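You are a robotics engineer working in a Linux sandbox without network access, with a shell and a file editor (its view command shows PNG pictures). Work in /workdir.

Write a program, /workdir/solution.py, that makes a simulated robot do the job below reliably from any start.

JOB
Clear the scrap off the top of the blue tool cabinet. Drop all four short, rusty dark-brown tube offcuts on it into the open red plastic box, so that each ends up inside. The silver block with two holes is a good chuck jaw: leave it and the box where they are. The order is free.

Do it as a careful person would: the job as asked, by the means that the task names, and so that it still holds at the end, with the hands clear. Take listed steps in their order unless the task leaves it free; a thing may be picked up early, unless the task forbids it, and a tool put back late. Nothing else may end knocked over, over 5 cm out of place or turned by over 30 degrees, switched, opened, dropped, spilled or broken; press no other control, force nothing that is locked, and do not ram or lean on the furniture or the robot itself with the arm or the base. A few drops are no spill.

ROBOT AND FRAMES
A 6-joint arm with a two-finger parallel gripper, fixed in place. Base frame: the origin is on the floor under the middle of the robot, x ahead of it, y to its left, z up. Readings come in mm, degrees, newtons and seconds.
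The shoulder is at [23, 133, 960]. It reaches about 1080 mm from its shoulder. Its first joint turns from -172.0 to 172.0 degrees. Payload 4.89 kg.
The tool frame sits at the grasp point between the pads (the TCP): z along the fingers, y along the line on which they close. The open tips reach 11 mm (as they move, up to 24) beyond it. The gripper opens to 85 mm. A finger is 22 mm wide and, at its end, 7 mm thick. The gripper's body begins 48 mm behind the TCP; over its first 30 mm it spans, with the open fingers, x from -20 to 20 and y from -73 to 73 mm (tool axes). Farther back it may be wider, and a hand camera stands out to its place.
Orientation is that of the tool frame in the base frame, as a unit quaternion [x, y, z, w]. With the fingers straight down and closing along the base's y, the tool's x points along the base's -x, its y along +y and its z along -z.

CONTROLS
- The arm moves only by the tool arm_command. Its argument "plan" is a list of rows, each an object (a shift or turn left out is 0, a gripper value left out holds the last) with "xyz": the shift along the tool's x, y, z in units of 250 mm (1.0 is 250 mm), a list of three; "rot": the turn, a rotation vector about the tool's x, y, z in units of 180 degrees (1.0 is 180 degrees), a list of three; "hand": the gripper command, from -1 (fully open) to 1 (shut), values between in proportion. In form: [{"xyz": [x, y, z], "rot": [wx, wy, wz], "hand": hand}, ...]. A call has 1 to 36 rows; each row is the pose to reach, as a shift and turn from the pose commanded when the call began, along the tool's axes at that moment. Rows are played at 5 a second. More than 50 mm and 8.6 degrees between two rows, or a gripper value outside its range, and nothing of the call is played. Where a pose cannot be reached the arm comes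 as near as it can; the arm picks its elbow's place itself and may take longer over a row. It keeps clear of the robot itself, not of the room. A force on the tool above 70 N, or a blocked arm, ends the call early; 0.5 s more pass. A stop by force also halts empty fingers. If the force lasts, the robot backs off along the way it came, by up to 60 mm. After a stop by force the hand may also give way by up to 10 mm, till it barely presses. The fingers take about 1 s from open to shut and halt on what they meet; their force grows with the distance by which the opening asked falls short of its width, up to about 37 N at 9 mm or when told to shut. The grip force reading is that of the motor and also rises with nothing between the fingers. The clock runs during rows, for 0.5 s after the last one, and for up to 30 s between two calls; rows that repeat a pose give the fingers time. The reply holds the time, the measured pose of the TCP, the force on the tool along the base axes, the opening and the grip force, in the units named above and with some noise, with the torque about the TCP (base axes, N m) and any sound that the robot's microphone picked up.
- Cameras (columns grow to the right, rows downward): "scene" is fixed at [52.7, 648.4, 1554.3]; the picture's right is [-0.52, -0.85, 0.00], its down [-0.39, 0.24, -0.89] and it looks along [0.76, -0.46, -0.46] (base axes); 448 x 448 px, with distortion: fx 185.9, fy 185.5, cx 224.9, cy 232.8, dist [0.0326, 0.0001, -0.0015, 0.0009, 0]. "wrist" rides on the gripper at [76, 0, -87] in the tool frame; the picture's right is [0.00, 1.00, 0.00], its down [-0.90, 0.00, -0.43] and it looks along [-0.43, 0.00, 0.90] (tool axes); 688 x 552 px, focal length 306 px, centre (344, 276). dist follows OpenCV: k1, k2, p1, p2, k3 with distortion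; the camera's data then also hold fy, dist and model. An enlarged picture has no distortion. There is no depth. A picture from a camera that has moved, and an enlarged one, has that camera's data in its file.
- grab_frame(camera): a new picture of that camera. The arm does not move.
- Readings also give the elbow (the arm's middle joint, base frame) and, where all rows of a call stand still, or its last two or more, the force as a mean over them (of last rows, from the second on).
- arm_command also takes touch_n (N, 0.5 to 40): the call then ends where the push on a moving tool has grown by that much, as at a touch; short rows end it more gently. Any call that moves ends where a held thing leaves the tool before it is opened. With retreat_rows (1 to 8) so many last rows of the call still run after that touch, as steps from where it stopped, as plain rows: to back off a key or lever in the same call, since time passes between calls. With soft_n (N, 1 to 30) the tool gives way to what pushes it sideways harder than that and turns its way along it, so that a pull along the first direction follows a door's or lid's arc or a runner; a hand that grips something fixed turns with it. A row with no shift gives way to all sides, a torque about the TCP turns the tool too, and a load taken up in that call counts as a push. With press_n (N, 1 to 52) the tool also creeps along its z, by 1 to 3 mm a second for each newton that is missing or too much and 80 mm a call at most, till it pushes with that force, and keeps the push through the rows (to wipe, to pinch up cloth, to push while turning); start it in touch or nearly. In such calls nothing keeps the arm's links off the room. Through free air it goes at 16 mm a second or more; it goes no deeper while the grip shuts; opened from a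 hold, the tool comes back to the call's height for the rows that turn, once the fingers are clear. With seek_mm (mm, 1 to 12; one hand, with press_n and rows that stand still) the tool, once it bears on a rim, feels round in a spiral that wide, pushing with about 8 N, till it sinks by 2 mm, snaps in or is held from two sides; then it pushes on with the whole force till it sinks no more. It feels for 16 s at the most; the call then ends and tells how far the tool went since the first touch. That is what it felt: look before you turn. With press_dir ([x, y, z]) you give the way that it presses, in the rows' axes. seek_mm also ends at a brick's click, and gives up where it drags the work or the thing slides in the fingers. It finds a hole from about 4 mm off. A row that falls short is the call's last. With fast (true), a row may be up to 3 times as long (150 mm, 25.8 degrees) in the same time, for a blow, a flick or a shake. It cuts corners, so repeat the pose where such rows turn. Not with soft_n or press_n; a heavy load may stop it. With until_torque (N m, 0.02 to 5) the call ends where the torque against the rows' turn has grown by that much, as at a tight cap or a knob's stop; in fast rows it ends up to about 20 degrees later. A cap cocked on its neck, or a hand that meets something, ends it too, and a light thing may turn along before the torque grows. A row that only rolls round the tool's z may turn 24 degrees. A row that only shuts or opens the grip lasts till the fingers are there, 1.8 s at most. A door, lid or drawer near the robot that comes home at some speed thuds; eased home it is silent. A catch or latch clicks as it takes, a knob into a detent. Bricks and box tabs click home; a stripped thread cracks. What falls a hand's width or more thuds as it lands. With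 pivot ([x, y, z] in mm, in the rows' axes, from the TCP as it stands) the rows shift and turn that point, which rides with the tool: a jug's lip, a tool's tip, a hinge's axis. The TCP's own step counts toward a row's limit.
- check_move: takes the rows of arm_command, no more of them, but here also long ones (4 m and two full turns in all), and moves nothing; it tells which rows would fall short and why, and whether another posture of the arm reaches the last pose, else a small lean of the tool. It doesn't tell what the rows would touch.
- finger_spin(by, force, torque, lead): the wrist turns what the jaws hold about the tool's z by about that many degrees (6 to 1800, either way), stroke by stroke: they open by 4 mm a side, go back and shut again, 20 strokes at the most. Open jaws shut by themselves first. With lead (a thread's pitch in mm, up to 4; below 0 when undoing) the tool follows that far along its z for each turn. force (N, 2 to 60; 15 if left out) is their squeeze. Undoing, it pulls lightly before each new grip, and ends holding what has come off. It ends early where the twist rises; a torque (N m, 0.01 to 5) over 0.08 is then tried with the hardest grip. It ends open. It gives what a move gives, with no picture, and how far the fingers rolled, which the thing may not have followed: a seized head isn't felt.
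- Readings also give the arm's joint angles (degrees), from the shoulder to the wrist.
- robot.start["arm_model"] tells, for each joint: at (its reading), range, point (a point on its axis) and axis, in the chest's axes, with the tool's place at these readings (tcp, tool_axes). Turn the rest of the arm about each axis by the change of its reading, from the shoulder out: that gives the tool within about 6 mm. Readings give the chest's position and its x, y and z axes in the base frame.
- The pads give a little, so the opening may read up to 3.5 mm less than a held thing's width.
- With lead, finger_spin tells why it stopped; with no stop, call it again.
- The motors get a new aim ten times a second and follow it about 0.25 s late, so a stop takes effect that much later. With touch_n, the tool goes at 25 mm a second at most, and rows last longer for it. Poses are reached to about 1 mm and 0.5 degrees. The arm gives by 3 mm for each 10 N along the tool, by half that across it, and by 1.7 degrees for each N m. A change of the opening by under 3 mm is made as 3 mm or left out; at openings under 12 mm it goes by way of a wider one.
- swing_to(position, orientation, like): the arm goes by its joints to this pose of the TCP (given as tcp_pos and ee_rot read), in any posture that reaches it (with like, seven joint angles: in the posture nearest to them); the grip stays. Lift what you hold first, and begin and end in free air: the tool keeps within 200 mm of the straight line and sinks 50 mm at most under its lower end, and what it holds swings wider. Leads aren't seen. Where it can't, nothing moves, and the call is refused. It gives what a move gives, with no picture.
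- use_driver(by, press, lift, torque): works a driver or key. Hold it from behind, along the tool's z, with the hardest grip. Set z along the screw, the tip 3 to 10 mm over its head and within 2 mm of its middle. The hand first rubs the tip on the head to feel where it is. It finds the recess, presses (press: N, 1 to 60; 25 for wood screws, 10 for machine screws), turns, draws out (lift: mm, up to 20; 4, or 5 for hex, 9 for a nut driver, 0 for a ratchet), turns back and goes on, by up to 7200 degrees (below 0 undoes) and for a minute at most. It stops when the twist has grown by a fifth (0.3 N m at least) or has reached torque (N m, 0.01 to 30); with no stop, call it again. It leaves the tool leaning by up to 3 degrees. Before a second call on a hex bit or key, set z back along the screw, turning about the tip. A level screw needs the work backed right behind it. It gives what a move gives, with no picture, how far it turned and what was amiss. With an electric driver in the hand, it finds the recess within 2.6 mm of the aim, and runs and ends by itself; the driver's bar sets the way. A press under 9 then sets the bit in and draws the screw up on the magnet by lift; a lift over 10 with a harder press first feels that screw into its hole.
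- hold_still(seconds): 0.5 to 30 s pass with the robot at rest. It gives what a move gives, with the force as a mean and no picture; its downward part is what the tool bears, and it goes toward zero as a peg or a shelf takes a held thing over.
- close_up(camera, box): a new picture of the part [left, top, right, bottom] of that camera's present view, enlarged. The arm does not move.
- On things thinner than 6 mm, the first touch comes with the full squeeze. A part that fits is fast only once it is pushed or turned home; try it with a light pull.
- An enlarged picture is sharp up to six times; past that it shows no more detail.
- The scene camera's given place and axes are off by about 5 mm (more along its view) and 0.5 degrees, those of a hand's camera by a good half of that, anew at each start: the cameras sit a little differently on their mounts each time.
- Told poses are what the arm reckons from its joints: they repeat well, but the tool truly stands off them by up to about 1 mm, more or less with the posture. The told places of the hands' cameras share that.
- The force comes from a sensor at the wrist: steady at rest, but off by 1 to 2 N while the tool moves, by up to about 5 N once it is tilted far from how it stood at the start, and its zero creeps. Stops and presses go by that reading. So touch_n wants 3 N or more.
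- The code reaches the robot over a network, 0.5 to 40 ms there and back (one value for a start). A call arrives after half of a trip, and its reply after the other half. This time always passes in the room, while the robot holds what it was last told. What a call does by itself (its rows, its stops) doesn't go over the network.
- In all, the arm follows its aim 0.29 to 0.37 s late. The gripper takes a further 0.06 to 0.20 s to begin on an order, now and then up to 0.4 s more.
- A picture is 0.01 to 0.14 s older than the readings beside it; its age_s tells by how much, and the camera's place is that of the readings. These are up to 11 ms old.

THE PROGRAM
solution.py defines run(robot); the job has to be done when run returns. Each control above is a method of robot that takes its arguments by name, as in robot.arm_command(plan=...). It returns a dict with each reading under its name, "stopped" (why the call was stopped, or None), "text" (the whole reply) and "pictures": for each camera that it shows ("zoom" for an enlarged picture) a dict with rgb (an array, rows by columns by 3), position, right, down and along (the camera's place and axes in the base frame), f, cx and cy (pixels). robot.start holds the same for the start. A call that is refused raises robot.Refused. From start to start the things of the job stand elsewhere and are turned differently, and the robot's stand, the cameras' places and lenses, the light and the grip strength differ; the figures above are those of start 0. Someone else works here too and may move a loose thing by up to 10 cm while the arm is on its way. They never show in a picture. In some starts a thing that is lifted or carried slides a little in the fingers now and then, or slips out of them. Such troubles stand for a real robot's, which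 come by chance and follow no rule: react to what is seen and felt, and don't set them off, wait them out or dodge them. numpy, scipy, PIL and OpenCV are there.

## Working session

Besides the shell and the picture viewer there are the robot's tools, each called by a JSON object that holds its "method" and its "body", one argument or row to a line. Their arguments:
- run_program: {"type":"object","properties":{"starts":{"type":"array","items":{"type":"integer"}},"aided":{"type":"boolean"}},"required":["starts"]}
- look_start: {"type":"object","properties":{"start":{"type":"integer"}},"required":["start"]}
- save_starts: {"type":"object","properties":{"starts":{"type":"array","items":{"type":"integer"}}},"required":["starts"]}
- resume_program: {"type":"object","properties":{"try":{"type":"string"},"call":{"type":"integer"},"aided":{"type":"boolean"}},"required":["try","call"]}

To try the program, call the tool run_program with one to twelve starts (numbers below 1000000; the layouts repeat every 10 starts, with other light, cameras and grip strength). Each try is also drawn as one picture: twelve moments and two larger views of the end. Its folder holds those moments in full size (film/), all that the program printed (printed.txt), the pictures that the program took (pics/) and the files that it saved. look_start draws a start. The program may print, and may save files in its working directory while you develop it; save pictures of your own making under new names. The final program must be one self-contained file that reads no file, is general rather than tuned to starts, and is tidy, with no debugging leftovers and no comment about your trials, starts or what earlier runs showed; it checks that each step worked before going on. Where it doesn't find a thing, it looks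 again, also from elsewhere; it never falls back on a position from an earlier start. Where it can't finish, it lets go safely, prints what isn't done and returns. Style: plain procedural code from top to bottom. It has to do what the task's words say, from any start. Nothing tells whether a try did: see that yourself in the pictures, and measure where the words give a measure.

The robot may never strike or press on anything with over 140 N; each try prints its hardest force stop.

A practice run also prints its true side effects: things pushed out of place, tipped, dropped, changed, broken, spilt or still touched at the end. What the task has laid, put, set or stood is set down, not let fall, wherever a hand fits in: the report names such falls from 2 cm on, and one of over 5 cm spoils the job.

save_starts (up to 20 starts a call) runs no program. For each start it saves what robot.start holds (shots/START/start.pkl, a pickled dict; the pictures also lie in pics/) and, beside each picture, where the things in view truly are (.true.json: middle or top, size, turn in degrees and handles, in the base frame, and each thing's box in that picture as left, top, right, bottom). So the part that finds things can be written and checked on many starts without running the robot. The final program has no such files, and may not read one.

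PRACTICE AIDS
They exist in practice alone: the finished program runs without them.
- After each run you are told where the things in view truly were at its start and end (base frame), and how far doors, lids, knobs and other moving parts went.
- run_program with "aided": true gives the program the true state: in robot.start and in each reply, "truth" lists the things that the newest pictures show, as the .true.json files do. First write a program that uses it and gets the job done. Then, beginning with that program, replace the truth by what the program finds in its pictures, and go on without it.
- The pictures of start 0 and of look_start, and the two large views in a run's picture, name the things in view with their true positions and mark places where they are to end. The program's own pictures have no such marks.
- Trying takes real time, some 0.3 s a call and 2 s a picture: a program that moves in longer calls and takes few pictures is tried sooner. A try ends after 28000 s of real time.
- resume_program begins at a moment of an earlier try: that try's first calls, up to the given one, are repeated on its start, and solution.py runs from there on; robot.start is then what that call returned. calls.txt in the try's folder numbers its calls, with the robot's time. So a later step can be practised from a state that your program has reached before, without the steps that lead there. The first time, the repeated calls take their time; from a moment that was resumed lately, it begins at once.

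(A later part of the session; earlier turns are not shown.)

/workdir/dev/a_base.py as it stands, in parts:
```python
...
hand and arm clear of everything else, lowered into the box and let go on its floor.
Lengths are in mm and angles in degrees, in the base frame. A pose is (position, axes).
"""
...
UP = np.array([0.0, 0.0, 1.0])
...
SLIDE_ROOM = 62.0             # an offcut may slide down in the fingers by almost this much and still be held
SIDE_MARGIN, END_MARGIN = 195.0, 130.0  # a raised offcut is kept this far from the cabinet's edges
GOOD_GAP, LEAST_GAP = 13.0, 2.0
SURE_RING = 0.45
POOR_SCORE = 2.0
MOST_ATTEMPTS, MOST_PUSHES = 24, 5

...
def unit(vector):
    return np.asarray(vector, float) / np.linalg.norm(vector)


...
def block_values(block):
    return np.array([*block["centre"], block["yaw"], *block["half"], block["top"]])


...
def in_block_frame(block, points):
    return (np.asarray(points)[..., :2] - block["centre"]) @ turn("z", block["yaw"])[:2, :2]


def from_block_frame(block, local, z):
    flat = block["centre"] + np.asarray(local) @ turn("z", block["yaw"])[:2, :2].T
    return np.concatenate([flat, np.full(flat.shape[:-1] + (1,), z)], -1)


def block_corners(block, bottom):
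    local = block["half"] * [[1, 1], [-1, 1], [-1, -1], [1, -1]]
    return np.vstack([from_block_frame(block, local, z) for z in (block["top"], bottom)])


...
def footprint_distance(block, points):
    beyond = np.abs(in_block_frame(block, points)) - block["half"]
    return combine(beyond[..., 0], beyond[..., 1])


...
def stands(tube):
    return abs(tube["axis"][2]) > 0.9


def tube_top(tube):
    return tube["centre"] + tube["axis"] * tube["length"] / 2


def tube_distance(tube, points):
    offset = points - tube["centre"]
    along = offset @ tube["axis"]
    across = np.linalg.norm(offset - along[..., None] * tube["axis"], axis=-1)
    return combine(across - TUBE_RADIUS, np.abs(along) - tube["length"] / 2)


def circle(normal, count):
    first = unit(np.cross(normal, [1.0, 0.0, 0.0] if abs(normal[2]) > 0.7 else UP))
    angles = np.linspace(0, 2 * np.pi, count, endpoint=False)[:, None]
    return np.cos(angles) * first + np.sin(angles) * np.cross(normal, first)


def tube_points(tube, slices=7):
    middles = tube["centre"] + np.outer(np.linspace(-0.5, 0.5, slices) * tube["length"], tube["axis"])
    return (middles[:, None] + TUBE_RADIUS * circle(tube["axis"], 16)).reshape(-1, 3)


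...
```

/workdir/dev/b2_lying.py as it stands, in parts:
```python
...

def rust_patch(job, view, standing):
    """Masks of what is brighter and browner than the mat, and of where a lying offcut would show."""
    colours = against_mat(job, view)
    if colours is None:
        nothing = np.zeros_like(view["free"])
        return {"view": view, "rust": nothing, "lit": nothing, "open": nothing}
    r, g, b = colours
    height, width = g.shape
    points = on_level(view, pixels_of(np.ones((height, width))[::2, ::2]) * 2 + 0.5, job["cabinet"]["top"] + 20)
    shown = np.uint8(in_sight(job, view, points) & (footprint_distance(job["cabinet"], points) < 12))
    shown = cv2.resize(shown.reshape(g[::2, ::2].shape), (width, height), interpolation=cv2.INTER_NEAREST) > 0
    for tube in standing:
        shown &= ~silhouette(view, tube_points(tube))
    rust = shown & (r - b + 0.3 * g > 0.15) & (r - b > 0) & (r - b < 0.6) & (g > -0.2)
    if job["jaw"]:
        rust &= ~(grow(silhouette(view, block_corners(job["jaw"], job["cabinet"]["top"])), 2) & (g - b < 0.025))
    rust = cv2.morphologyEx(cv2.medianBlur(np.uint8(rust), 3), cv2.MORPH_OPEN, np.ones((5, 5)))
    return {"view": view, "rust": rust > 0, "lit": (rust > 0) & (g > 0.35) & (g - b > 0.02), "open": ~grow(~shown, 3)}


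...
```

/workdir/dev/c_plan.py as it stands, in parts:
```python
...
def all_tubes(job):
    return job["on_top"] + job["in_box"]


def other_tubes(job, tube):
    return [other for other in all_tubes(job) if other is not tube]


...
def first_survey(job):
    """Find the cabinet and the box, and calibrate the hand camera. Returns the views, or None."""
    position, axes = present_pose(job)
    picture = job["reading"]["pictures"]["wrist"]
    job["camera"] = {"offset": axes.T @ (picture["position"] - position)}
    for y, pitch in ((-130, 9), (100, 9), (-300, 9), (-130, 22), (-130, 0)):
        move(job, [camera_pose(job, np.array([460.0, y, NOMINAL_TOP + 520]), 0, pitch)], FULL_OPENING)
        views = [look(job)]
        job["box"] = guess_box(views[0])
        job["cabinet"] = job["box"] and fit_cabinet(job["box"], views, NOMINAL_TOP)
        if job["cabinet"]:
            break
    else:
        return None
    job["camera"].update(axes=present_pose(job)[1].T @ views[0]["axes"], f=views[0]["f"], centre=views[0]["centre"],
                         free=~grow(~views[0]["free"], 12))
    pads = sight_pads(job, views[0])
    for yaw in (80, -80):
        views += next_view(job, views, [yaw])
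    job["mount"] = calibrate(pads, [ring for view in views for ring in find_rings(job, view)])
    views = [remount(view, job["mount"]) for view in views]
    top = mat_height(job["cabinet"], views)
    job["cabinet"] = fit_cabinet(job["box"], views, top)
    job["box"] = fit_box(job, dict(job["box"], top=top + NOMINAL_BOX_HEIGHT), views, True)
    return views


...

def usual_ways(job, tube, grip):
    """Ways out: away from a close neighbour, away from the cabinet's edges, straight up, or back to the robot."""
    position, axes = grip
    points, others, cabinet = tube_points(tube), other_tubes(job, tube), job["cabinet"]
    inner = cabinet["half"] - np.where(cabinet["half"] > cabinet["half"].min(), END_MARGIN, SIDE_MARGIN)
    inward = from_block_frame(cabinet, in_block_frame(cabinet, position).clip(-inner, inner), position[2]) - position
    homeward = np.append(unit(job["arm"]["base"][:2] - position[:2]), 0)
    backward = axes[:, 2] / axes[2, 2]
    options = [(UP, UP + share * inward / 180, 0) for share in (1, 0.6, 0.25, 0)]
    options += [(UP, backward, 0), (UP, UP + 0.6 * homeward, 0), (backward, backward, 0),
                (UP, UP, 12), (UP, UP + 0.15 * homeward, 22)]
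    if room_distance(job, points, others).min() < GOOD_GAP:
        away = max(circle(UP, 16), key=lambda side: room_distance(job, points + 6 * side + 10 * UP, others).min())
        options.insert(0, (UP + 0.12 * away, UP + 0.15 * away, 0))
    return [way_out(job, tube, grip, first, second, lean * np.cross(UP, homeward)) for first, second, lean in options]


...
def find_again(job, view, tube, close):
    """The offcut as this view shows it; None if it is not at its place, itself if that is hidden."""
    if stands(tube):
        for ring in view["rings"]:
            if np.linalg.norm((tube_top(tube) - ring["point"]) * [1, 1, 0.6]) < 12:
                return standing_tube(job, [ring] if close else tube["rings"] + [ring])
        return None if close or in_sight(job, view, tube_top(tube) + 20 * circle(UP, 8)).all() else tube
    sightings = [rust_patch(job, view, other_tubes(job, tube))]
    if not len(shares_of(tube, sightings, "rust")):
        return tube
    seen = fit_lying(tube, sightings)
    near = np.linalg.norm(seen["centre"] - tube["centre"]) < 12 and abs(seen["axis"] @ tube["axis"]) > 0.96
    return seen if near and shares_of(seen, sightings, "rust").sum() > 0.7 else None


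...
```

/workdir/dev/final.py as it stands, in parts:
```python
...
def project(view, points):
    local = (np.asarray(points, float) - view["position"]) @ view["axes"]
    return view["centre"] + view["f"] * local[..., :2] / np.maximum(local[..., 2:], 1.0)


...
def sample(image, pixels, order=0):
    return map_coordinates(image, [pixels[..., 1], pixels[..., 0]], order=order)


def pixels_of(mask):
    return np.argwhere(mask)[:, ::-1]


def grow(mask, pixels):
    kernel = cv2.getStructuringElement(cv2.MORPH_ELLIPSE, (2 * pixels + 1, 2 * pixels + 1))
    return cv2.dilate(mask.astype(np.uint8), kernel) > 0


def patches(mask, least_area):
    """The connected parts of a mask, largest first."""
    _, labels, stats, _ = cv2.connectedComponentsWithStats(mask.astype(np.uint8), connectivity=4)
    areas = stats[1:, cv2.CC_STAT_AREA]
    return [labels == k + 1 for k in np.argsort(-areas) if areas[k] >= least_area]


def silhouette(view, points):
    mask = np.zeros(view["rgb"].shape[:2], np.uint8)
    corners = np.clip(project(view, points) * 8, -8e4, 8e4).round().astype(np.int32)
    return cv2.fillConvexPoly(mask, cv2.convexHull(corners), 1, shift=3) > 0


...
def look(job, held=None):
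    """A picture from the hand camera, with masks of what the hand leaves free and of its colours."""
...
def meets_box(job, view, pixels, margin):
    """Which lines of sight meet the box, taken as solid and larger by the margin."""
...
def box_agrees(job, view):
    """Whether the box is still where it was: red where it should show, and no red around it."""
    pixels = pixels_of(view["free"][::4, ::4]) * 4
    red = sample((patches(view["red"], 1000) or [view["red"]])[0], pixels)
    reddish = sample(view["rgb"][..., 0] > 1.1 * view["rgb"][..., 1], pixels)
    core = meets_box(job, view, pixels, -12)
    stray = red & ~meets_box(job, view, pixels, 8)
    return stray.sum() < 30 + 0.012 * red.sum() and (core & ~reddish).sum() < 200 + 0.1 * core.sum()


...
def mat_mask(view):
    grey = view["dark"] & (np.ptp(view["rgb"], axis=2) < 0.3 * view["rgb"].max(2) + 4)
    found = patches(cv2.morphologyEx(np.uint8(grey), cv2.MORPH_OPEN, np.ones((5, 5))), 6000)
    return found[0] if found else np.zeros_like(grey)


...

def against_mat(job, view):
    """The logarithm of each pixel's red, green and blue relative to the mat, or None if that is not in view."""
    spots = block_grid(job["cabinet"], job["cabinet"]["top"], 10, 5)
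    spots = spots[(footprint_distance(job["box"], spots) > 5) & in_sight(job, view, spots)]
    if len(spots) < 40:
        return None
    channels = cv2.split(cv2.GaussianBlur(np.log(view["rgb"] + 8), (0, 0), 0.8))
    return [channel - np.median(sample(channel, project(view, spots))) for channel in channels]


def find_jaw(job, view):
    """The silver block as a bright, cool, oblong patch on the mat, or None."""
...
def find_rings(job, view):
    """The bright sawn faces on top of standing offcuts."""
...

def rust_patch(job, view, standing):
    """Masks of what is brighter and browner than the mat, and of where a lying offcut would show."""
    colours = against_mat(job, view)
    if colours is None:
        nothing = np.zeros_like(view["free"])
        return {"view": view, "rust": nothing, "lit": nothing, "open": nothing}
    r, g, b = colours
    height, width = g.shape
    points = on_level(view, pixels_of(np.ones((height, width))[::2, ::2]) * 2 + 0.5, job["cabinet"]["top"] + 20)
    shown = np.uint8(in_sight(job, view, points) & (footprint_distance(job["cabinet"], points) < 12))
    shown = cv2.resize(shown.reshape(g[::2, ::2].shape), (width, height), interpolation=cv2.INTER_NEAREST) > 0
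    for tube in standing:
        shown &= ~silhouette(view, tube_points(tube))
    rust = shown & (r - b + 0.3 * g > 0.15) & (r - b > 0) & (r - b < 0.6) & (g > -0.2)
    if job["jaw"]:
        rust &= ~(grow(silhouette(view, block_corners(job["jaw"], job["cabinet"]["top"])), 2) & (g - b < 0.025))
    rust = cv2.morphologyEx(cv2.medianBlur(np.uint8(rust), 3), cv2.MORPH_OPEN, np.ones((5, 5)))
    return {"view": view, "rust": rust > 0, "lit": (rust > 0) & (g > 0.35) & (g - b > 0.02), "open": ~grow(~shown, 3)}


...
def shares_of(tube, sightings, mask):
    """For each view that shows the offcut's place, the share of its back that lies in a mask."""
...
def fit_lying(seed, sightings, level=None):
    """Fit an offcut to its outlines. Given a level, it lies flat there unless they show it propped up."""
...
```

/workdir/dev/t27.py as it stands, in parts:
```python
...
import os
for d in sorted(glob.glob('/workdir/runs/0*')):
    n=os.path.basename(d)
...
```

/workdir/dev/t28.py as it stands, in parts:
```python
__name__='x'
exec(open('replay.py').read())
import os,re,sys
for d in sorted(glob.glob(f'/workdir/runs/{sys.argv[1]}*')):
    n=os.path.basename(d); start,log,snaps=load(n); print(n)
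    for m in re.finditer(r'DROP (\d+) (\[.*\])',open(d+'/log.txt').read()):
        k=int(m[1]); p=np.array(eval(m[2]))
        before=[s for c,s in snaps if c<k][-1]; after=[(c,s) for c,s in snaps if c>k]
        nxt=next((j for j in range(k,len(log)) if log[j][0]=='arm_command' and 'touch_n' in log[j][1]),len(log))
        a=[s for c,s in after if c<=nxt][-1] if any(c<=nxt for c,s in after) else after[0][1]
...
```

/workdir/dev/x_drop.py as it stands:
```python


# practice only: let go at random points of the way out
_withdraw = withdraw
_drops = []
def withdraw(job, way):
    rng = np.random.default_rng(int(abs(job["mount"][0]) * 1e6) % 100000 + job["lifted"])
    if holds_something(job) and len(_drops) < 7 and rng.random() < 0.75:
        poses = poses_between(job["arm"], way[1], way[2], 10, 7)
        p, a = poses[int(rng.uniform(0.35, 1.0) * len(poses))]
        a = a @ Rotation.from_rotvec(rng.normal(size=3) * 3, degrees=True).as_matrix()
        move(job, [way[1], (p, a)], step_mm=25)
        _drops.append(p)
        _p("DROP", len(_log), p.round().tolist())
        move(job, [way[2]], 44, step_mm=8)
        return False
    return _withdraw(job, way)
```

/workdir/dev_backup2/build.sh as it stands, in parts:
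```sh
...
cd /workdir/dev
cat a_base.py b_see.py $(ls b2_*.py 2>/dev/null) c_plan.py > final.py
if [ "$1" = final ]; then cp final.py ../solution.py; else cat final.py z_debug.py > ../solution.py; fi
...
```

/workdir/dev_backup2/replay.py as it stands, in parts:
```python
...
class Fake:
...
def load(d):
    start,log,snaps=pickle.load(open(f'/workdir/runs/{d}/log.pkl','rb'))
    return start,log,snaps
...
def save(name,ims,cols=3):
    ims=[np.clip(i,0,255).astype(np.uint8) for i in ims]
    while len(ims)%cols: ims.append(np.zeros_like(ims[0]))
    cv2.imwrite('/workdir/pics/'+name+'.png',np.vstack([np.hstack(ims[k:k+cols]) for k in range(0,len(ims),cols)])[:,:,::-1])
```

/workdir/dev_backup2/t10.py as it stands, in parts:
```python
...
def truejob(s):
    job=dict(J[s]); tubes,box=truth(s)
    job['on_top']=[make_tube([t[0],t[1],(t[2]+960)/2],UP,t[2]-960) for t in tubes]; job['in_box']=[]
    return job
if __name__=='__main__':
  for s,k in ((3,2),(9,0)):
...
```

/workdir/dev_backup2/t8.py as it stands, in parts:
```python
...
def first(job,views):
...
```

```bash
cd /workdir/dev; cat > t29.py <<'EOF'
# why did recheck say False?
__name__='x'
exec(open('replay.py').read())
import os,re,sys
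ims=[]
for d in sorted(glob.glob(f'/workdir/runs/{sys.argv[1]}*')):
    n=os.path.basename(d)
    if not os.path.exists(d+'/log.pkl'): continue
    start,log,snaps=load(n); txt=open(d+'/log.txt').read().split('\n')
    for i,l in enumerate(txt):
        if l.startswith('recheck') and 'False' in l:
            k=int(re.search(r'#(\d+)',txt[i-1])[1])
            job=dict([s for c,s in snaps if c<k][-1]); job['robot']=Fake(); job['robot'].r=log[k-1][2]
            job['reading']=[r for nm,kw,r in log[:k-1] if nm=='arm_command'][-1]
            c=np.array([float(x) for x in re.search(r'[SL]\[(.*?)\]',l)[1].split()])
            tube=min(job['on_top'],key=lambda t:np.linalg.norm(t['centre']-c))
            view=look(job); view['rings']=find_rings(job,view); jaw=find_jaw(job,view)
            why=[]
            if not box_agrees(job,view): why.append('box')
            if jaw and job['jaw'] and np.linalg.norm(jaw['centre']-job['jaw']['centre'])>10: why.append(f"jaw {jaw['centre']} {job['jaw']['centre']}")
            for ring in view['rings']:
                known = min(np.linalg.norm((tube_top(o) - ring["point"]) * [1, 1, 0.6]) for o in all_tubes(job)) < 12
                if not known and ring["trust"] > SURE_RING and footprint_distance(job["box"], ring["point"]) > 0: why.append(f"ring {ring['point']} {ring['trust']:.2f}")
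            if not stands(tube):
                s=[rust_patch(job,view,other_tubes(job,tube))]
                if len(shares_of(tube,s,'rust')):
                    seen=fit_lying(tube,s); why.append(f"d{np.linalg.norm(seen['centre']-tube['centre']):.0f} c{abs(seen['axis']@tube['axis']):.2f} share {shares_of(seen,s,'rust').round(2).tolist()} before {shares_of(tube,s,'rust').round(2).tolist()}")
                im=view['rgb'].copy(); im=255*(im/255)**0.6
                im[s[0]['rust']&grow(~s[0]['rust'],1)]=(0,255,0)
                sil=silhouette(view,tube_points(tube)); im[sil&grow(~sil,1)]=(255,255,0)
                u,v=np.clip(project(view,tube['centre']).round().astype(int),[110,110],[688-110,552-110])
                im=np.ascontiguousarray(im[v-110:v+110,u-110:u+110]).astype(np.uint8); cv2.putText(im,f"{n[9:]}#{k}",(2,14),0,0.5,(255,255,255),1); ims.append(im)
            print(n,k,'S' if stands(tube) else 'L',tube['centre'],f"h{job['reading']['tcp_pos'][2]-960:.0f}",why)
if ims: save('rf',ims[:30],6)
EOF
python3 t29.py 023
```

```text
023_start50 107 L [577.6 -13.5 976. ] h66 ['d3 c1.00 share [0.22] before [0.22]']
023_start53 24 S [577.6 103.9 988.1] h90 ['ring [ 571.9   17.7 1019. ] 1.00']
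023_start54 130 L [647.8 -46.2 976. ] h65 ['d4 c1.00 share [0.67] before [0.96]']
023_start55 234 L [713.1  17.3 977. ] h66 ['d4 c1.00 share [0.59] before [0.74]']
023_start55 253 L [712.9  17.1 977. ] h66 ['d4 c1.00 share [0.56] before [0.63]']
023_start56 56 L [ 523.  -306.3  976. ] h65 ['box', 'd1 c1.00 share [1.0] before [1.0]']
023_start56 112 L [ 540.  -297.5  976. ] h65 ['box', 'd0 c1.00 share [0.89] before [0.89]']
023_start56 135 L [ 540.5 -297.3  976. ] h65 ['box', 'd4 c1.00 share [0.78] before [0.78]']
023_start56 238 L [634.  -15.7 976. ] h65 ['d9 c1.00 share [0.0] before [0.15]']
023_start56 247 L [634.2 -15.9 976. ] h65 ['d7 c0.99 share [0.0] before [0.07]']
023_start56 261 L [773.1 -14.1 976. ] h65 ['d1 c1.00 share [0.67] before [0.7]']
023_start56 305 L [634.4 -15.9 976. ] h64 ['d4 c1.00 share [0.69] before [0.67]']
023_start57 10 S [ 561.5 -283.   987.4] h91 []
```

View /workdir/pics/rf.png

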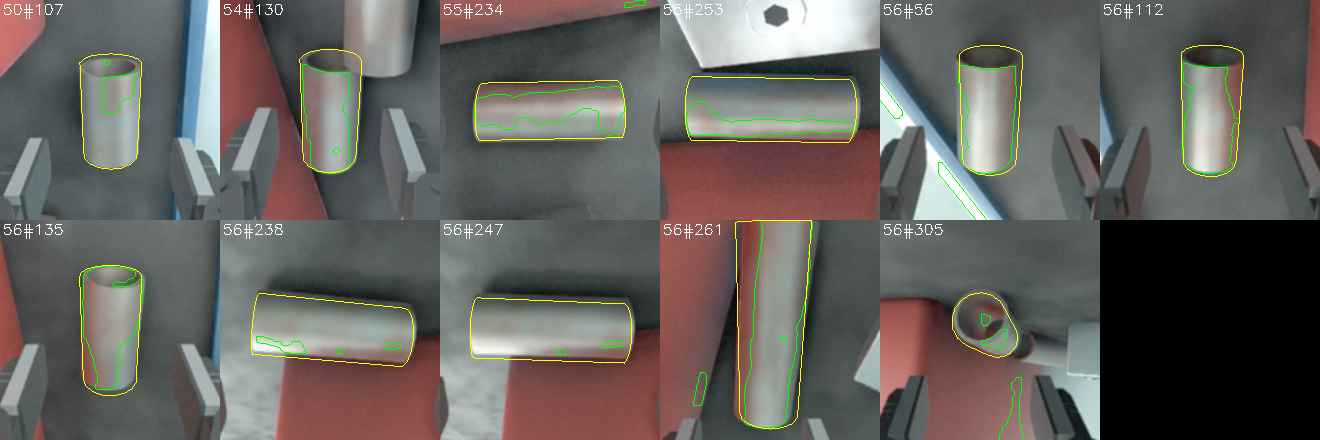

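```bash
cd /workdir/dev; cat > t30.py <<'EOF'
__name__='x'
exec(open('replay.py').read())
def at(n,k,cache={}):
    if n not in cache: cache.clear(); cache[n]=load(n)
    start,log,snaps=cache[n]
    job=dict([s for c,s in snaps if c<k][-1]); job['robot']=Fake(); job['robot'].r=log[k-1][2]
    job['reading']=[r for nm,kw,r in log[:k-1] if nm=='arm_command'][-1]
    return job,look(job)
def drawn(job,view):
    im=255*(view['rgb']/255)**0.7
    for t in all_tubes(job):
        sil=silhouette(view,tube_points(t)); im[sil&grow(~sil,1)]=(255,255,0)
    return im
EOF
cat > t31.py <<'EOF'
exec(open('t30.py').read())
ims=[]
for k in (56,112):
    job,view=at('023_start56',k)
    pixels = pixels_of(view["free"][::4, ::4]) * 4
    red = sample((patches(view["red"], 1000) or [view["red"]])[0], pixels)
    reddish = sample(view["rgb"][..., 0] > 1.1 * view["rgb"][..., 1], pixels)
    core = meets_box(job, view, pixels, -12); stray = red & ~meets_box(job, view, pixels, 8)
    print(k,stray.sum(),red.sum(),(core&~reddish).sum(),core.sum(),block_values(job['box']),view['position'])
    im=drawn(job,view)
    for p in pixels[stray]: im[p[1]:p[1]+2,p[0]:p[0]+2]=(0,255,0)
    for p in pixels[core&~reddish]: im[p[1]:p[1]+2,p[0]:p[0]+2]=(0,255,255)
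    ims.append(im)
for k in (83,123):
    job,view=at('023_start56',k); ims.append(drawn(job,view))
save('rf',ims,2)
EOF
python3 t31.py
```

```text
56 0 3643 1574 4126 [ 752.2 -239.7    0.3  147.3  198.3 1132.2] [ 558.9 -236.6 1112.5]
112 0 3863 2020 5205 [ 752.2 -239.7    0.3  147.3  198.3 1132.2] [ 509.4 -215.3 1108.8]
```

View /workdir/pics/rf.png

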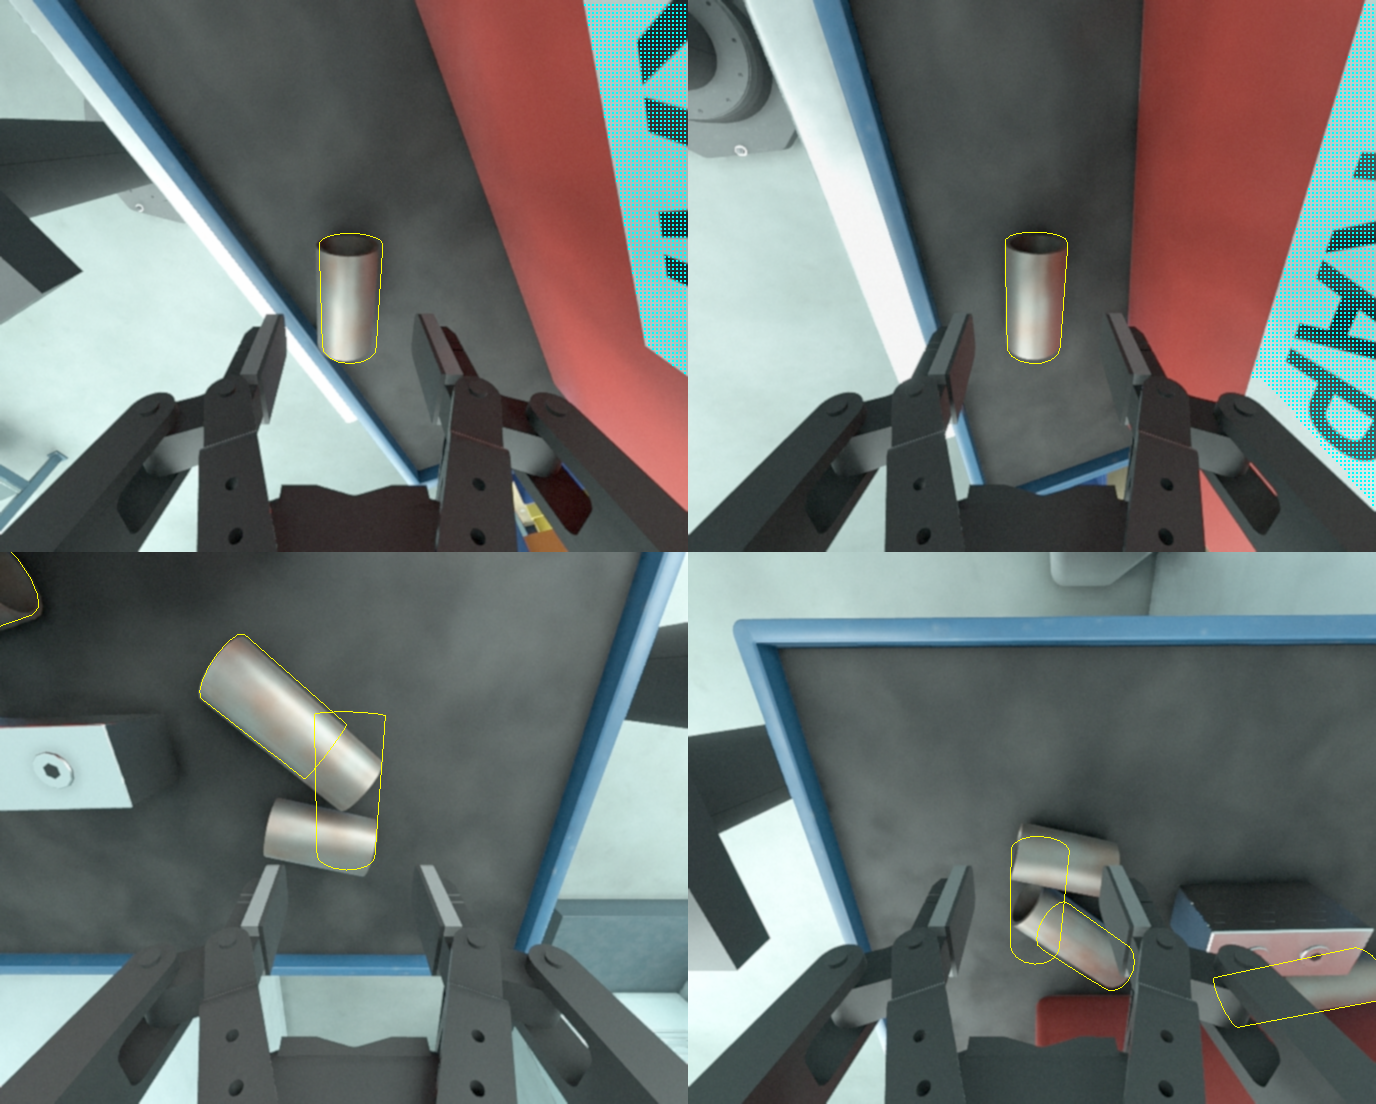

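```bash
cd /workdir/dev; cat > t32.py <<'EOF'
# all logged rechecks: old and new box test, old and new colour mask
exec(open('t30.py').read())
import os,re,sys
from multiprocessing import Pool
src=open('b2_lying.py').read()
ns=dict(globals()); exec(src.replace('(r - b + 0.3 * g > 0.15) & (r - b > 0) &','(r - b + 0.3 * g > LOOSE[0]) & (r - b > LOOSE[1]) &').replace('def rust_patch','def rust_patch2'),ns)
def one(n):
    out=[]; txt=open(f'/workdir/runs/{n}/log.txt').read().split('\n')
    for i,l in enumerate(txt):
        if l.startswith('recheck'):
            k=int(re.search(r'#(\d+)',txt[i-1])[1])
            try: job,view=at(n,k)
            except Exception as e: continue
            pixels = pixels_of(view["free"][::4, ::4]) * 4
            reddish = sample(view["rgb"][..., 0] > 1.1 * view["rgb"][..., 1], pixels)
            core = meets_box(job, view, pixels, -12); bare=sample(mat_mask(view)|view['blue'],pixels)
            r=dict(n=n,k=k,ok='True' in l,core=core.sum(),old=(core&~reddish).sum(),new=(core&bare).sum(),h=job['reading']['tcp_pos'][2]-960)
            m=re.search(r'([SL])\[(.*?)\]',l)
            if m and m[1]=='L' and job['on_top']:
                c=np.array([float(x) for x in m[2].split()]); tube=min(job['on_top'],key=lambda t:np.linalg.norm(t['centre']-c)); r['L']=[]
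                for loose in ((0.15,0),(0.05,-0.1),(0.0,-0.2),(0.05,-0.25)):
                    ns['LOOSE']=loose; s=[ns['rust_patch2'](job,view,other_tubes(job,tube))]
                    if not len(shares_of(tube,s,'rust')): r['L'].append((0,0,0,1)); continue
                    seen=fit_lying(tube,s); d=seen['centre']-tube['centre']
                    r['L'].append((abs(d@tube['axis']),abs(d@np.cross(UP,tube['axis'])),np.degrees(np.arccos(min(1,abs(seen['axis']@tube['axis'])))),shares_of(seen,s,'rust').sum()))
            out.append(r)
    return out
names=[os.path.basename(d) for d in sorted(glob.glob('/workdir/runs/0*')) if os.path.exists(d+'/log.pkl') and int(os.path.basename(d)[:3])>=12]
print(len(names))
import multiprocessing as mp
sys.modules['x']=sys.modules['__main__']
with Pool(os.cpu_count()) as p: res=sum(p.map(one,names,1),[])
pickle.dump(res,open('t32.pkl','wb'))
print(len(res))
for r in res:
    if r['old']>=0.6*(200+0.1*r['core']) or r['new']>60: print(r['n'],r['k'],r['ok'],r['core'],r['old'],r['new'])
L=np.array([r['L'] for r in res if 'L' in r]); print(L.shape)
np.set_printoptions(precision=2)
for j in range(L.shape[1]): print(j,'along',np.quantile(L[:,j,0],[.5,.9,.98]),'across',np.quantile(L[:,j,1],[.5,.9,.98]),'ang',np.quantile(L[:,j,2],[.5,.9,.98]),'share<.7',(L[:,j,3]<=.7).sum(),'<.85',(L[:,j,3]<.85).sum())
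EOF
nproc; time python3 t32.py 2>&1 | tail -40
```

```text
2
46
624
015_start64 67 True 2500 75 97
015_start66 67 True 3334 155 221
016_start74 58 True 3006 86 123
016_start76 52 True 3356 147 220
016_start76 86 True 4823 441 0
023_start52 138 True 3750 82 97
023_start52 231 True 1133 63 87
023_start54 84 True 624 71 103
023_start54 116 True 3041 91 119
023_start56 56 False 4126 1574 0
023_start56 112 False 5205 2020 0
023_start56 135 False 5204 812 0
023_start56 280 True 3227 481 18
023_start56 290 True 3326 494 62
023_start56 305 False 2803 370 51
(212, 4, 4)
0 along [1.08 3.66 5.56] across [0.77 2.28 5.03] ang [0.65 2.98 5.08] share<.7 10 <.85 22
1 along [1.54 4.25 5.72] across [1.04 2.78 4.41] ang [0.65 2.94 6.55] share<.7 8 <.85 17
2 along [1.61 4.35 5.65] across [1.39 3.15 4.21] ang [0.9  3.69 6.01] share<.7 4 <.85 8
3 along [1.54 4.25 5.72] across [1.04 2.78 4.4 ] ang [0.64 2.93 6.55] share<.7 7 <.85 16
real	1m22.856s
user	2m24.220s
sys	0m8.043s
```

```bash
cd /workdir/dev; cat > t33.py <<'EOF'
exec(open('t30.py').read())
import re
res=pickle.load(open('t32.pkl','rb'))
np.set_printoptions(precision=2)
for r_ in res:
    if 'L' in r_ and r_['L'][0][3]<0.85:
        n,k=r_['n'],r_['k']; job,view=at(n,k); txt=open(f'/workdir/runs/{n}/log.txt').read()
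        l=re.search(rf'#{k} grab_frame\n(.*)',txt)[1]; c=np.array([float(x) for x in re.search(r'L\[(.*?)\]',l)[1].split()]); tube=min(job['on_top'],key=lambda t:np.linalg.norm(t['centre']-c))
        r,g,b=against_mat(job,view)
        spine = tube["centre"] + np.outer(np.linspace(-0.4, 0.4, 9) * tube["length"], tube["axis"])
        back = project(view,np.vstack([spine + 8 * UP + side * np.cross(UP, tube["axis"]) for side in (-8, 0, 8)]))
        ring=project(view,tube['centre']+50*circle(UP,40)-15*UP); ring=ring[sample(view['dark'],ring)]
        print(n[4:],k,r_['ok'],f"h{r_['h']:.0f} share {r_['L'][0][3]:.2f}",'r-b',np.quantile(sample(r-b,back),[.1,.5,.9]),'g',np.quantile(sample(g,back),[.1,.5,.9]),'mat r-b,g',len(ring) and np.array([np.median(sample(r-b,ring)),*np.quantile(sample(g,ring),[.5,.9])]))
EOF
python3 t33.py
```

```text
start43 107 True h64 share 0.81 r-b [0.04 0.24 0.71] g [-0.44  0.38  0.77] mat r-b,g [ 0.03 -0.11  0.2 ]
start48 171 True h67 share 0.78 r-b [0.08 0.15 0.54] g [-0.02  1.03  1.24] mat r-b,g [-0.01 -0.51  0.2 ]
start48 151 True h68 share 0.81 r-b [0.05 0.23 0.67] g [-0.16  0.49  0.86] mat r-b,g [ 0.02 -0.33  0.16]
start79 57 False h65 share 0.67 r-b [0.07 0.25 0.56] g [0.13 0.69 0.77] mat r-b,g [ 0.01 -0.38  0.4 ]
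start45 94 True h65 share 0.78 r-b [0.06 0.2  0.43] g [-0.21  0.34  0.54] mat r-b,g [-0.02 -0.34 -0.09]
start50 107 False h66 share 0.22 r-b [-0.13 -0.08  0.08] g [0.58 0.66 0.97] mat r-b,g [-0.18 -0.09  0.19]
start54 130 False h65 share 0.67 r-b [0.02 0.19 0.54] g [-0.09  0.42  0.8 ] mat r-b,g [-0.   -0.33  0.38]
start55 156 True h66 share 0.74 r-b [0.09 0.18 0.55] g [0.02 0.66 0.78] mat r-b,g [ 0.01 -0.28  0.45]
start55 181 True h66 share 0.70 r-b [0.04 0.13 0.77] g [-0.41  0.46  0.65] mat r-b,g [-0.01 -0.51 -0.12]
start55 234 False h66 share 0.59 r-b [-0.04  0.12  0.32] g [-0.08  0.47  0.67] mat r-b,g [-0.1  -0.47 -0.06]
start55 251 True h257 share 0.81 r-b [0.03 0.19 0.32] g [-0.03  0.4   0.64] mat r-b,g [-0.02 -0.79 -0.13]
start55 253 False h66 share 0.56 r-b [0.04 0.14 0.35] g [-0.15  0.15  0.36] mat r-b,g [-0.01 -0.29 -0.11]
start55 272 True h66 share 0.78 r-b [0.01 0.12 0.52] g [-0.05  0.54  0.76] mat r-b,g [ 0.01 -0.45 -0.17]
start56 83 True h65 share 0.81 r-b [0.04 0.15 0.22] g [-0.17  0.73  1.3 ] mat r-b,g [0.03 0.07 0.61]
start56 121 True h260 share 0.73 r-b [0.03 0.13 0.19] g [0.05 0.83 1.21] mat r-b,g [0.02 0.07 0.22]
start56 123 True h66 share 0.68 r-b [0.03 0.14 0.21] g [-0.48  0.64  1.03] mat r-b,g [0.02 0.11 0.23]
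start56 135 False h65 share 0.78 r-b [-0.    0.17  0.53] g [0.11 0.63 0.82] mat r-b,g [-0.02 -0.11  0.2 ]
start56 238 False h65 share 0.00 r-b [-0.06  0.02  0.28] g [-0.24  0.19  0.54] mat r-b,g [-0.15 -0.44 -0.07]
start56 247 False h65 share 0.00 r-b [-0.07 -0.01  0.24] g [-0.19  0.25  0.65] mat r-b,g [-0.16 -0.41 -0.02]
start56 261 False h65 share 0.67 r-b [0.04 0.12 0.85] g [-0.23  0.68  0.76] mat r-b,g [-0.01 -0.26  0.02]
start56 280 True h65 share 0.71 r-b [0.07 0.15 0.4 ] g [-0.14  0.27  0.59] mat r-b,g [ 0.02 -0.26 -0.14]
start56 305 False h64 share 0.69 r-b [0.11 0.15 0.29] g [-0.13  0.35  0.47] mat r-b,g [ 0.04 -0.29 -0.14]
```

```bash
cd /workdir/dev; cp -r /workdir/dev /workdir/dev_backup3 2>/dev/null; python3 - <<'EOF'
import re
s=open('b_see.py').read()
s=s.replace('''    """Whether the box is still where it was: red where it should show, and no red around it."""
    pixels = pixels_of(view["free"][::4, ::4]) * 4
    red = sample((patches(view["red"], 1000) or [view["red"]])[0], pixels)
    reddish = sample(view["rgb"][..., 0] > 1.1 * view["rgb"][..., 1], pixels)
    core = meets_box(job, view, pixels, -12)
    stray = red & ~meets_box(job, view, pixels, 8)
    return stray.sum() < 30 + 0.012 * red.sum() and (core & ~reddish).sum() < 200 + 0.1 * core.sum()
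''','''    """Whether the box is still where it was: no bare cabinet where it should show, and no red around it."""
    pixels = pixels_of(view["free"][::4, ::4]) * 4
    red = sample((patches(view["red"], 1000) or [view["red"]])[0], pixels)
    bare = sample(mat_mask(view) | view["blue"], pixels)
    core = meets_box(job, view, pixels, -12)
    stray = red & ~meets_box(job, view, pixels, 8)
    return stray.sum() < 30 + 0.012 * red.sum() and (core & bare).sum() < 200 + 0.1 * core.sum()
''')
s=s.replace('''def against_mat(job, view):
    """The logarithm of each pixel's red, green and blue relative to the mat, or None if that is not in view."""
''','''def against_mat(job, view, near=None):
    """The logarithm of each pixel's red, green and blue relative to the mat (near a place); None if that is unseen."""
''').replace('''        return None
    channels = cv2.split(cv2.GaussianBlur(np.log''','''        return None
    if near is not None:
        spots = spots[np.argsort(np.linalg.norm(spots - near, axis=1))[:NEAR]]
    channels = cv2.split(cv2.GaussianBlur(np.log''')
open('b_see.py','w').write(s)
s=open('b2_lying.py').read()
s=s.replace('def rust_patch(job, view, standing):','def rust_patch(job, view, standing, near=None):').replace('colours = against_mat(job, view)','colours = against_mat(job, view, near)')
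open('b2_lying.py','w').write(s)
EOF
cat a_base.py b_see.py b2_lying.py c_plan.py > final.py
cat > t34.py <<'EOF'
exec(open('t30.py').read())
import os,re,sys
from multiprocessing import Pool
old={}; exec(open('final_v022.py').read(),old)
def one(n):
    global NEAR
    out=[]; txt=open(f'/workdir/runs/{n}/log.txt').read().split('\n'); rng=np.random.default_rng(1)
    for i,l in enumerate(txt):
        if l.startswith('recheck'):
            k=int(re.search(r'#(\d+)',txt[i-1])[1])
            try: job,view=at(n,k)
            except Exception as e: continue
            r=dict(n=n,k=k,h=job['reading']['tcp_pos'][2]-960,box=[])
            for dist in (0,15,30,70):
                a=rng.uniform(0,7); j=dict(job,box=dict(job['box'],centre=job['box']['centre']+dist*np.array([np.cos(a),np.sin(a)])))
                r['box'].append((old['box_agrees'](j,view),box_agrees(j,view)))
            m=re.search(r'([SL])\[(.*?)\]',l)
            if m and m[1]=='L' and job['on_top']:
                c=np.array([float(x) for x in m[2].split()]); tube=min(job['on_top'],key=lambda t:np.linalg.norm(t['centre']-c)); r['L']=[]
                for NEAR in (10**6,300,200,140):
                    s=[rust_patch(job,view,other_tubes(job,tube),tube['centre'])]
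                    if not len(shares_of(tube,s,'rust')): r['L'].append((0,0,0,1,0)); continue
                    seen=fit_lying(tube,s); d=seen['centre']-tube['centre']
                    ghost=dict(tube,centre=tube['centre']+40*np.cross(UP,tube['axis'])*rng.choice([-1,1]))
                    r['L'].append((abs(d@tube['axis']),abs(d@np.cross(UP,tube['axis'])),np.degrees(np.arccos(min(1,abs(seen['axis']@tube['axis'])))),shares_of(seen,s,'rust').sum(),shares_of(fit_lying(ghost,s),s,'rust').sum()))
            out.append(r)
    return out
names=[os.path.basename(d) for d in sorted(glob.glob('/workdir/runs/0*')) if os.path.exists(d+'/log.pkl') and int(os.path.basename(d)[:3])>=12]
sys.modules['x']=sys.modules['__main__']
with Pool(2) as p: res=sum(p.map(one,names,1),[])
pickle.dump(res,open('t34.pkl','wb'))
np.set_printoptions(precision=3)
B=np.array([r['box'] for r in res]); H=np.array([r['h'] for r in res])>150
print('agrees far',B[H].mean(0).T,'close',B[~H].mean(0).T)
L=np.array([r['L'] for r in res if 'L' in r]); print(L.shape)
np.set_printoptions(precision=2)
for j in range(L.shape[1]): print(j,'along',np.quantile(L[:,j,0],[.5,.9,.98]),'across',np.quantile(L[:,j,1],[.5,.9,.98]),'ang',np.quantile(L[:,j,2],[.5,.9,.98]),'share<',[(L[:,j,3]<=x).sum() for x in (.5,.6,.7,.85)],'ghost>',[(L[:,j,4]>x).sum() for x in (.5,.6,.7)])
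EOF
time python3 t34.py 2>&1 | tail
```

```text
agrees far [[1.    0.837 0.385 0.08 ]
 [1.    0.837 0.385 0.099]] close [[0.99  0.962 0.631 0.349]
 [1.    0.971 0.638 0.353]]
(212, 4, 5)
0 along [1.08 3.66 5.56] across [0.77 2.28 5.03] ang [0.65 2.98 5.08] share< [np.int64(3), np.int64(5), np.int64(10), np.int64(22)] ghost> [np.int64(0), np.int64(0), np.int64(0)]
1 along [1.2  3.48 5.22] across [0.75 2.01 4.05] ang [0.67 2.72 4.83] share< [np.int64(1), np.int64(3), np.int64(10), np.int64(19)] ghost> [np.int64(1), np.int64(1), np.int64(1)]
2 along [1.03 3.58 5.3 ] across [0.76 2.16 4.12] ang [0.61 2.34 4.65] share< [np.int64(0), np.int64(0), np.int64(9), np.int64(20)] ghost> [np.int64(0), np.int64(0), np.int64(0)]
3 along [1.15 3.66 5.23] across [0.72 2.12 4.31] ang [0.56 2.08 5.65] share< [np.int64(3), np.int64(3), np.int64(7), np.int64(21)] ghost> [np.int64(0), np.int64(0), np.int64(0)]
real	2m44.873s
user	5m4.498s
sys	0m8.002s
```

```bash
cd /workdir/dev; python3 - <<'EOF'
s=open('b_see.py').read()
s=s.replace('[:NEAR]','[:200]')
open('b_see.py','w').write(s)
s=open('a_base.py').read()
s=s.replace("SIDE_MARGIN, END_MARGIN = 195.0, 130.0  # a raised offcut is kept this far from the cabinet's edges\n","")
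s=s.replace("MOST_ATTEMPTS, MOST_PUSHES = 24, 5","MOST_ATTEMPTS, MOST_PUSHES = 30, 5")
open('a_base.py','w').write(s)
s=open('c_plan.py').read()
s=s.replace("sightings = [rust_patch(job, view, other_tubes(job, tube))]",'sightings = [rust_patch(job, view, other_tubes(job, tube), tube["centre"])]')
s=s.replace('shares_of(seen, sightings, "rust").sum() > 0.7 else None','shares_of(seen, sightings, "rust").sum() > 0.55 else None')
a=s.index('def usual_ways'); b=s.index('    homeward = np.append(unit(job["arm"]["base"][:2] - position[:2]), 0)')
s=s[:a]+'''def fall_risk(job, points, others):
    """How readily an offcut that fell at these points would leave the cabinet: near an edge, or bouncing off steel."""
    steel = [tube_distance(other, points) for other in others] + [np.full(points.shape[:-1], np.inf)]
    if job["jaw"]:
        steel.append(footprint_distance(job["jaw"], points))
    edge = footprint_distance(job["cabinet"], points).clip(None, 0)
    risk = np.exp(edge / 50) + 0.4 * np.exp(-(np.min(steel, 0).clip(0) / 45) ** 2)
    return risk * (footprint_distance(job["box"], points) > -20)


def safest_slants(job, tube):
    """Directions for the lift that keep the offcut over open mat on its way to the box, best first."""
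    box, start, others = job["box"], tube["centre"], other_tubes(job, tube)
    shifts = np.vstack([np.zeros(3)] + [reach * circle(UP, 12) for reach in (60, 120, 170)])
    shifts = shifts[footprint_distance(box, start + 0.7 * shifts) >= min(50, footprint_distance(box, start))]
    tops, shares = start + shifts, np.linspace(0, 1, 12)[:, None]
    carries = from_block_frame(box, in_block_frame(box, tops).clip(70 - box["half"], box["half"] - 70), start[2]) - tops
    lifting = (shares * fall_risk(job, start + shares[..., None] * shifts, others)).mean(0)
    carrying = fall_risk(job, tops + shares[..., None] * carries, others).mean(0)
    slants = UP + shifts / 180
    risk = 250 * lifting * np.linalg.norm(slants, axis=1) + carrying * np.linalg.norm(carries, axis=1)
    return slants[np.argsort(risk)[:4]]


def usual_ways(job, tube, grip):
    """Ways out: away from a close neighbour, over open mat, straight up, or back to the robot."""
    position, axes = grip
    points, others = tube_points(tube), other_tubes(job, tube)
'''+s[b:]
s=s.replace('''    options = [(UP, UP + share * inward / 180, 0) for share in (1, 0.6, 0.25, 0)]
    options += [(UP, backward, 0), (UP, UP + 0.6 * homeward, 0), (backward, backward, 0),
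''','''    options = [(UP, slant, 0) for slant in safest_slants(job, tube)]
    options += [(UP, UP, 0), (UP, backward, 0), (UP, UP + 0.6 * homeward, 0), (backward, backward, 0),
''')
open('c_plan.py','w').write(s)
EOF
cat a_base.py b_see.py b2_lying.py c_plan.py > final.py
cat > t35.py <<'EOF'
__name__='x'
exec(open('t10.py').read())
old={}; exec(open('final_v022.py').read(),old)
ims=[]; tot=np.zeros(2); T=np.zeros(2)
def riskof(job,p,drop):
    z=np.array([1,1,0]); s=np.linspace(0,1,30)[:,None]; o=other_tubes(job,p['tube']); c=p['tube']['centre']
    sh=(p['way'][2][0]-p['way'][0][0])*z; ca=(drop-p['way'][2][0])*z
    return 250*(s[:,0]*fall_risk(job,c+s*sh,o)).mean()*np.hypot(1,np.linalg.norm(sh)/180)+fall_risk(job,c+sh+s*ca,o).mean()*np.linalg.norm(ca)
for s in range(10):
    im=np.full((400,280,3),255,np.uint8)
    for v,(cp,col) in enumerate(((old['choose_pick'],(255,150,0)),(choose_pick,(0,150,0)))):
        job=truejob(s); job['failed']=[]; c0=job['cabinet']['centre']
        px=lambda p:np.int32([[140+(q[0]-c0[0])/2,200-(q[1]-c0[1])/2] for q in p])
        for blk,cc in ((job['cabinet'],(0,0,255)),(job['box'],(255,0,0)),(job['jaw'],(90,90,90))): cv2.polylines(im,[px(block_corners(blk,0)[:4])],True,cc,1)
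        for t in job['on_top']: cv2.circle(im,tuple(map(int,px([t['centre']])[0])),7,(100,50,0),1)
        sc=[]
        while job['on_top']:
            t=time.time(); p=cp(job); T[v]=max(T[v],time.time()-t)
            b=job['box']; end=from_block_frame(b,in_block_frame(b,p['way'][2][0]).clip(70-b['half'],b['half']-70),0)
            tot[v]+=riskof(job,p,end); sc.append(round(p['score'],1))
            cv2.polylines(im,[px([p['tube']['centre'],p['way'][2][0],end])],False,col,1); cv2.circle(im,tuple(map(int,px([p['way'][2][0]])[0])),2,col,-1)
            job['on_top']=[t for t in job['on_top'] if t is not p['tube']]
        print(s,v,*sc,end=' | ')
    print(); ims.append(im)
print(tot/40,T); save('rf',ims,5)
EOF
python3 t35.py
```

```text
0 0 13.0 12.9 13.0 11.3 | 0 1 13.0 12.9 13.0 11.3 | 
1 0 13.0 12.8 13.0 10.1 | 1 1 13.0 12.8 13.0 10.1 | 
2 0 13.0 12.7 12.2 11.8 | 2 1 13.0 12.7 12.2 11.8 | 
3 0 12.9 13.0 12.3 9.0 | 3 1 12.9 13.0 12.3 9.0 | 
4 0 13.0 13.0 10.1 8.4 | 4 1 13.0 13.0 10.1 8.4 | 
5 0 13.0 13.0 12.4 12.7 | 5 1 13.0 13.0 12.4 12.7 | 
6 0 13.0 13.0 12.1 9.0 | 6 1 13.0 13.0 12.1 9.0 | 
7 0 13.0 13.0 13.0 11.3 | 7 1 13.0 13.0 13.0 11.3 | 
8 0 12.7 13.0 11.8 11.0 | 8 1 12.7 13.0 11.8 11.0 | 
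9 0 13.0 12.4 11.3 5.5 | 9 1 13.0 12.4 11.3 5.5 | 
[64.  42.5] [3.8 4. ]
```

View /workdir/pics/rf.png

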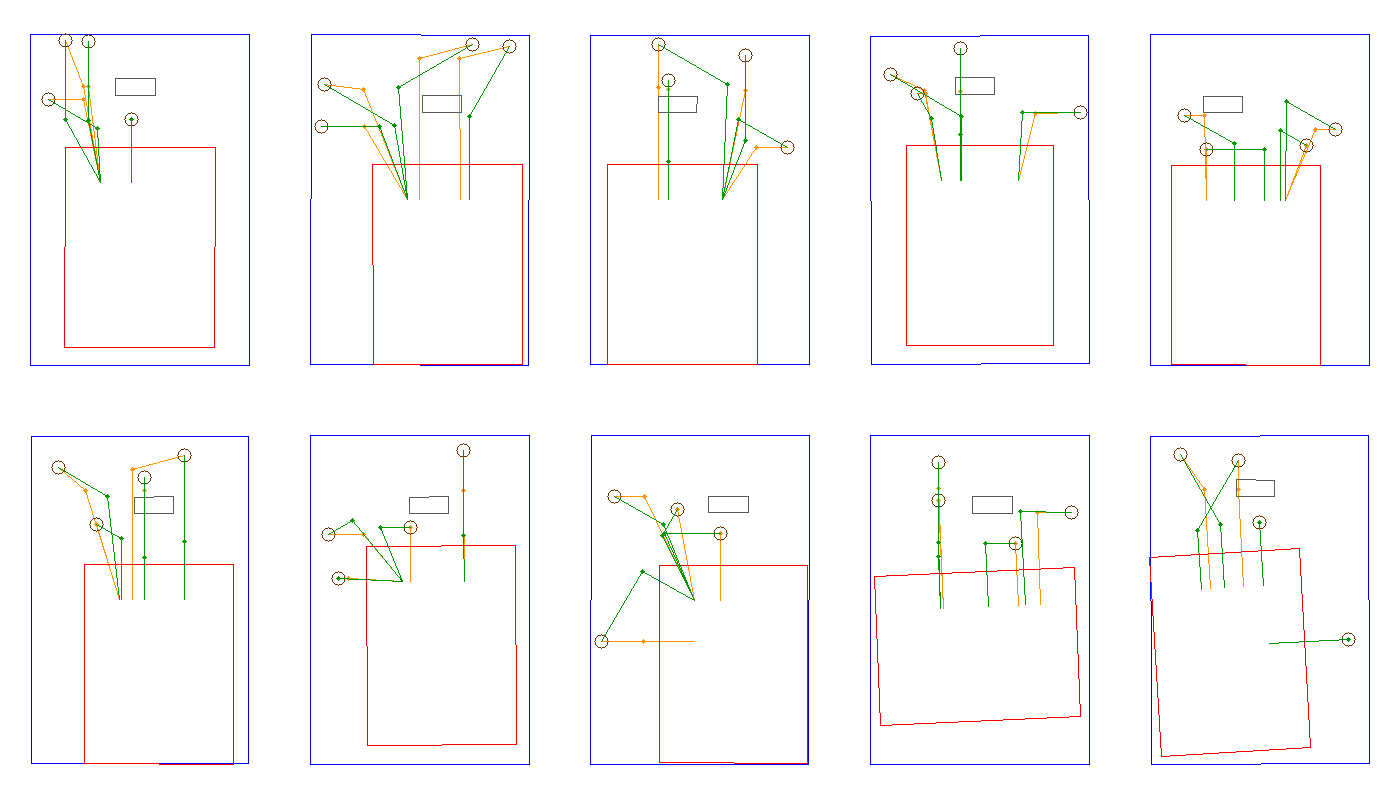

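```bash
cd /workdir/dev; cat final.py x_drop.py z_debug.py > ../solution.py; python3 -m py_compile ../solution.py; rm -rf ../__pycache__
```

```text
(no output)
```

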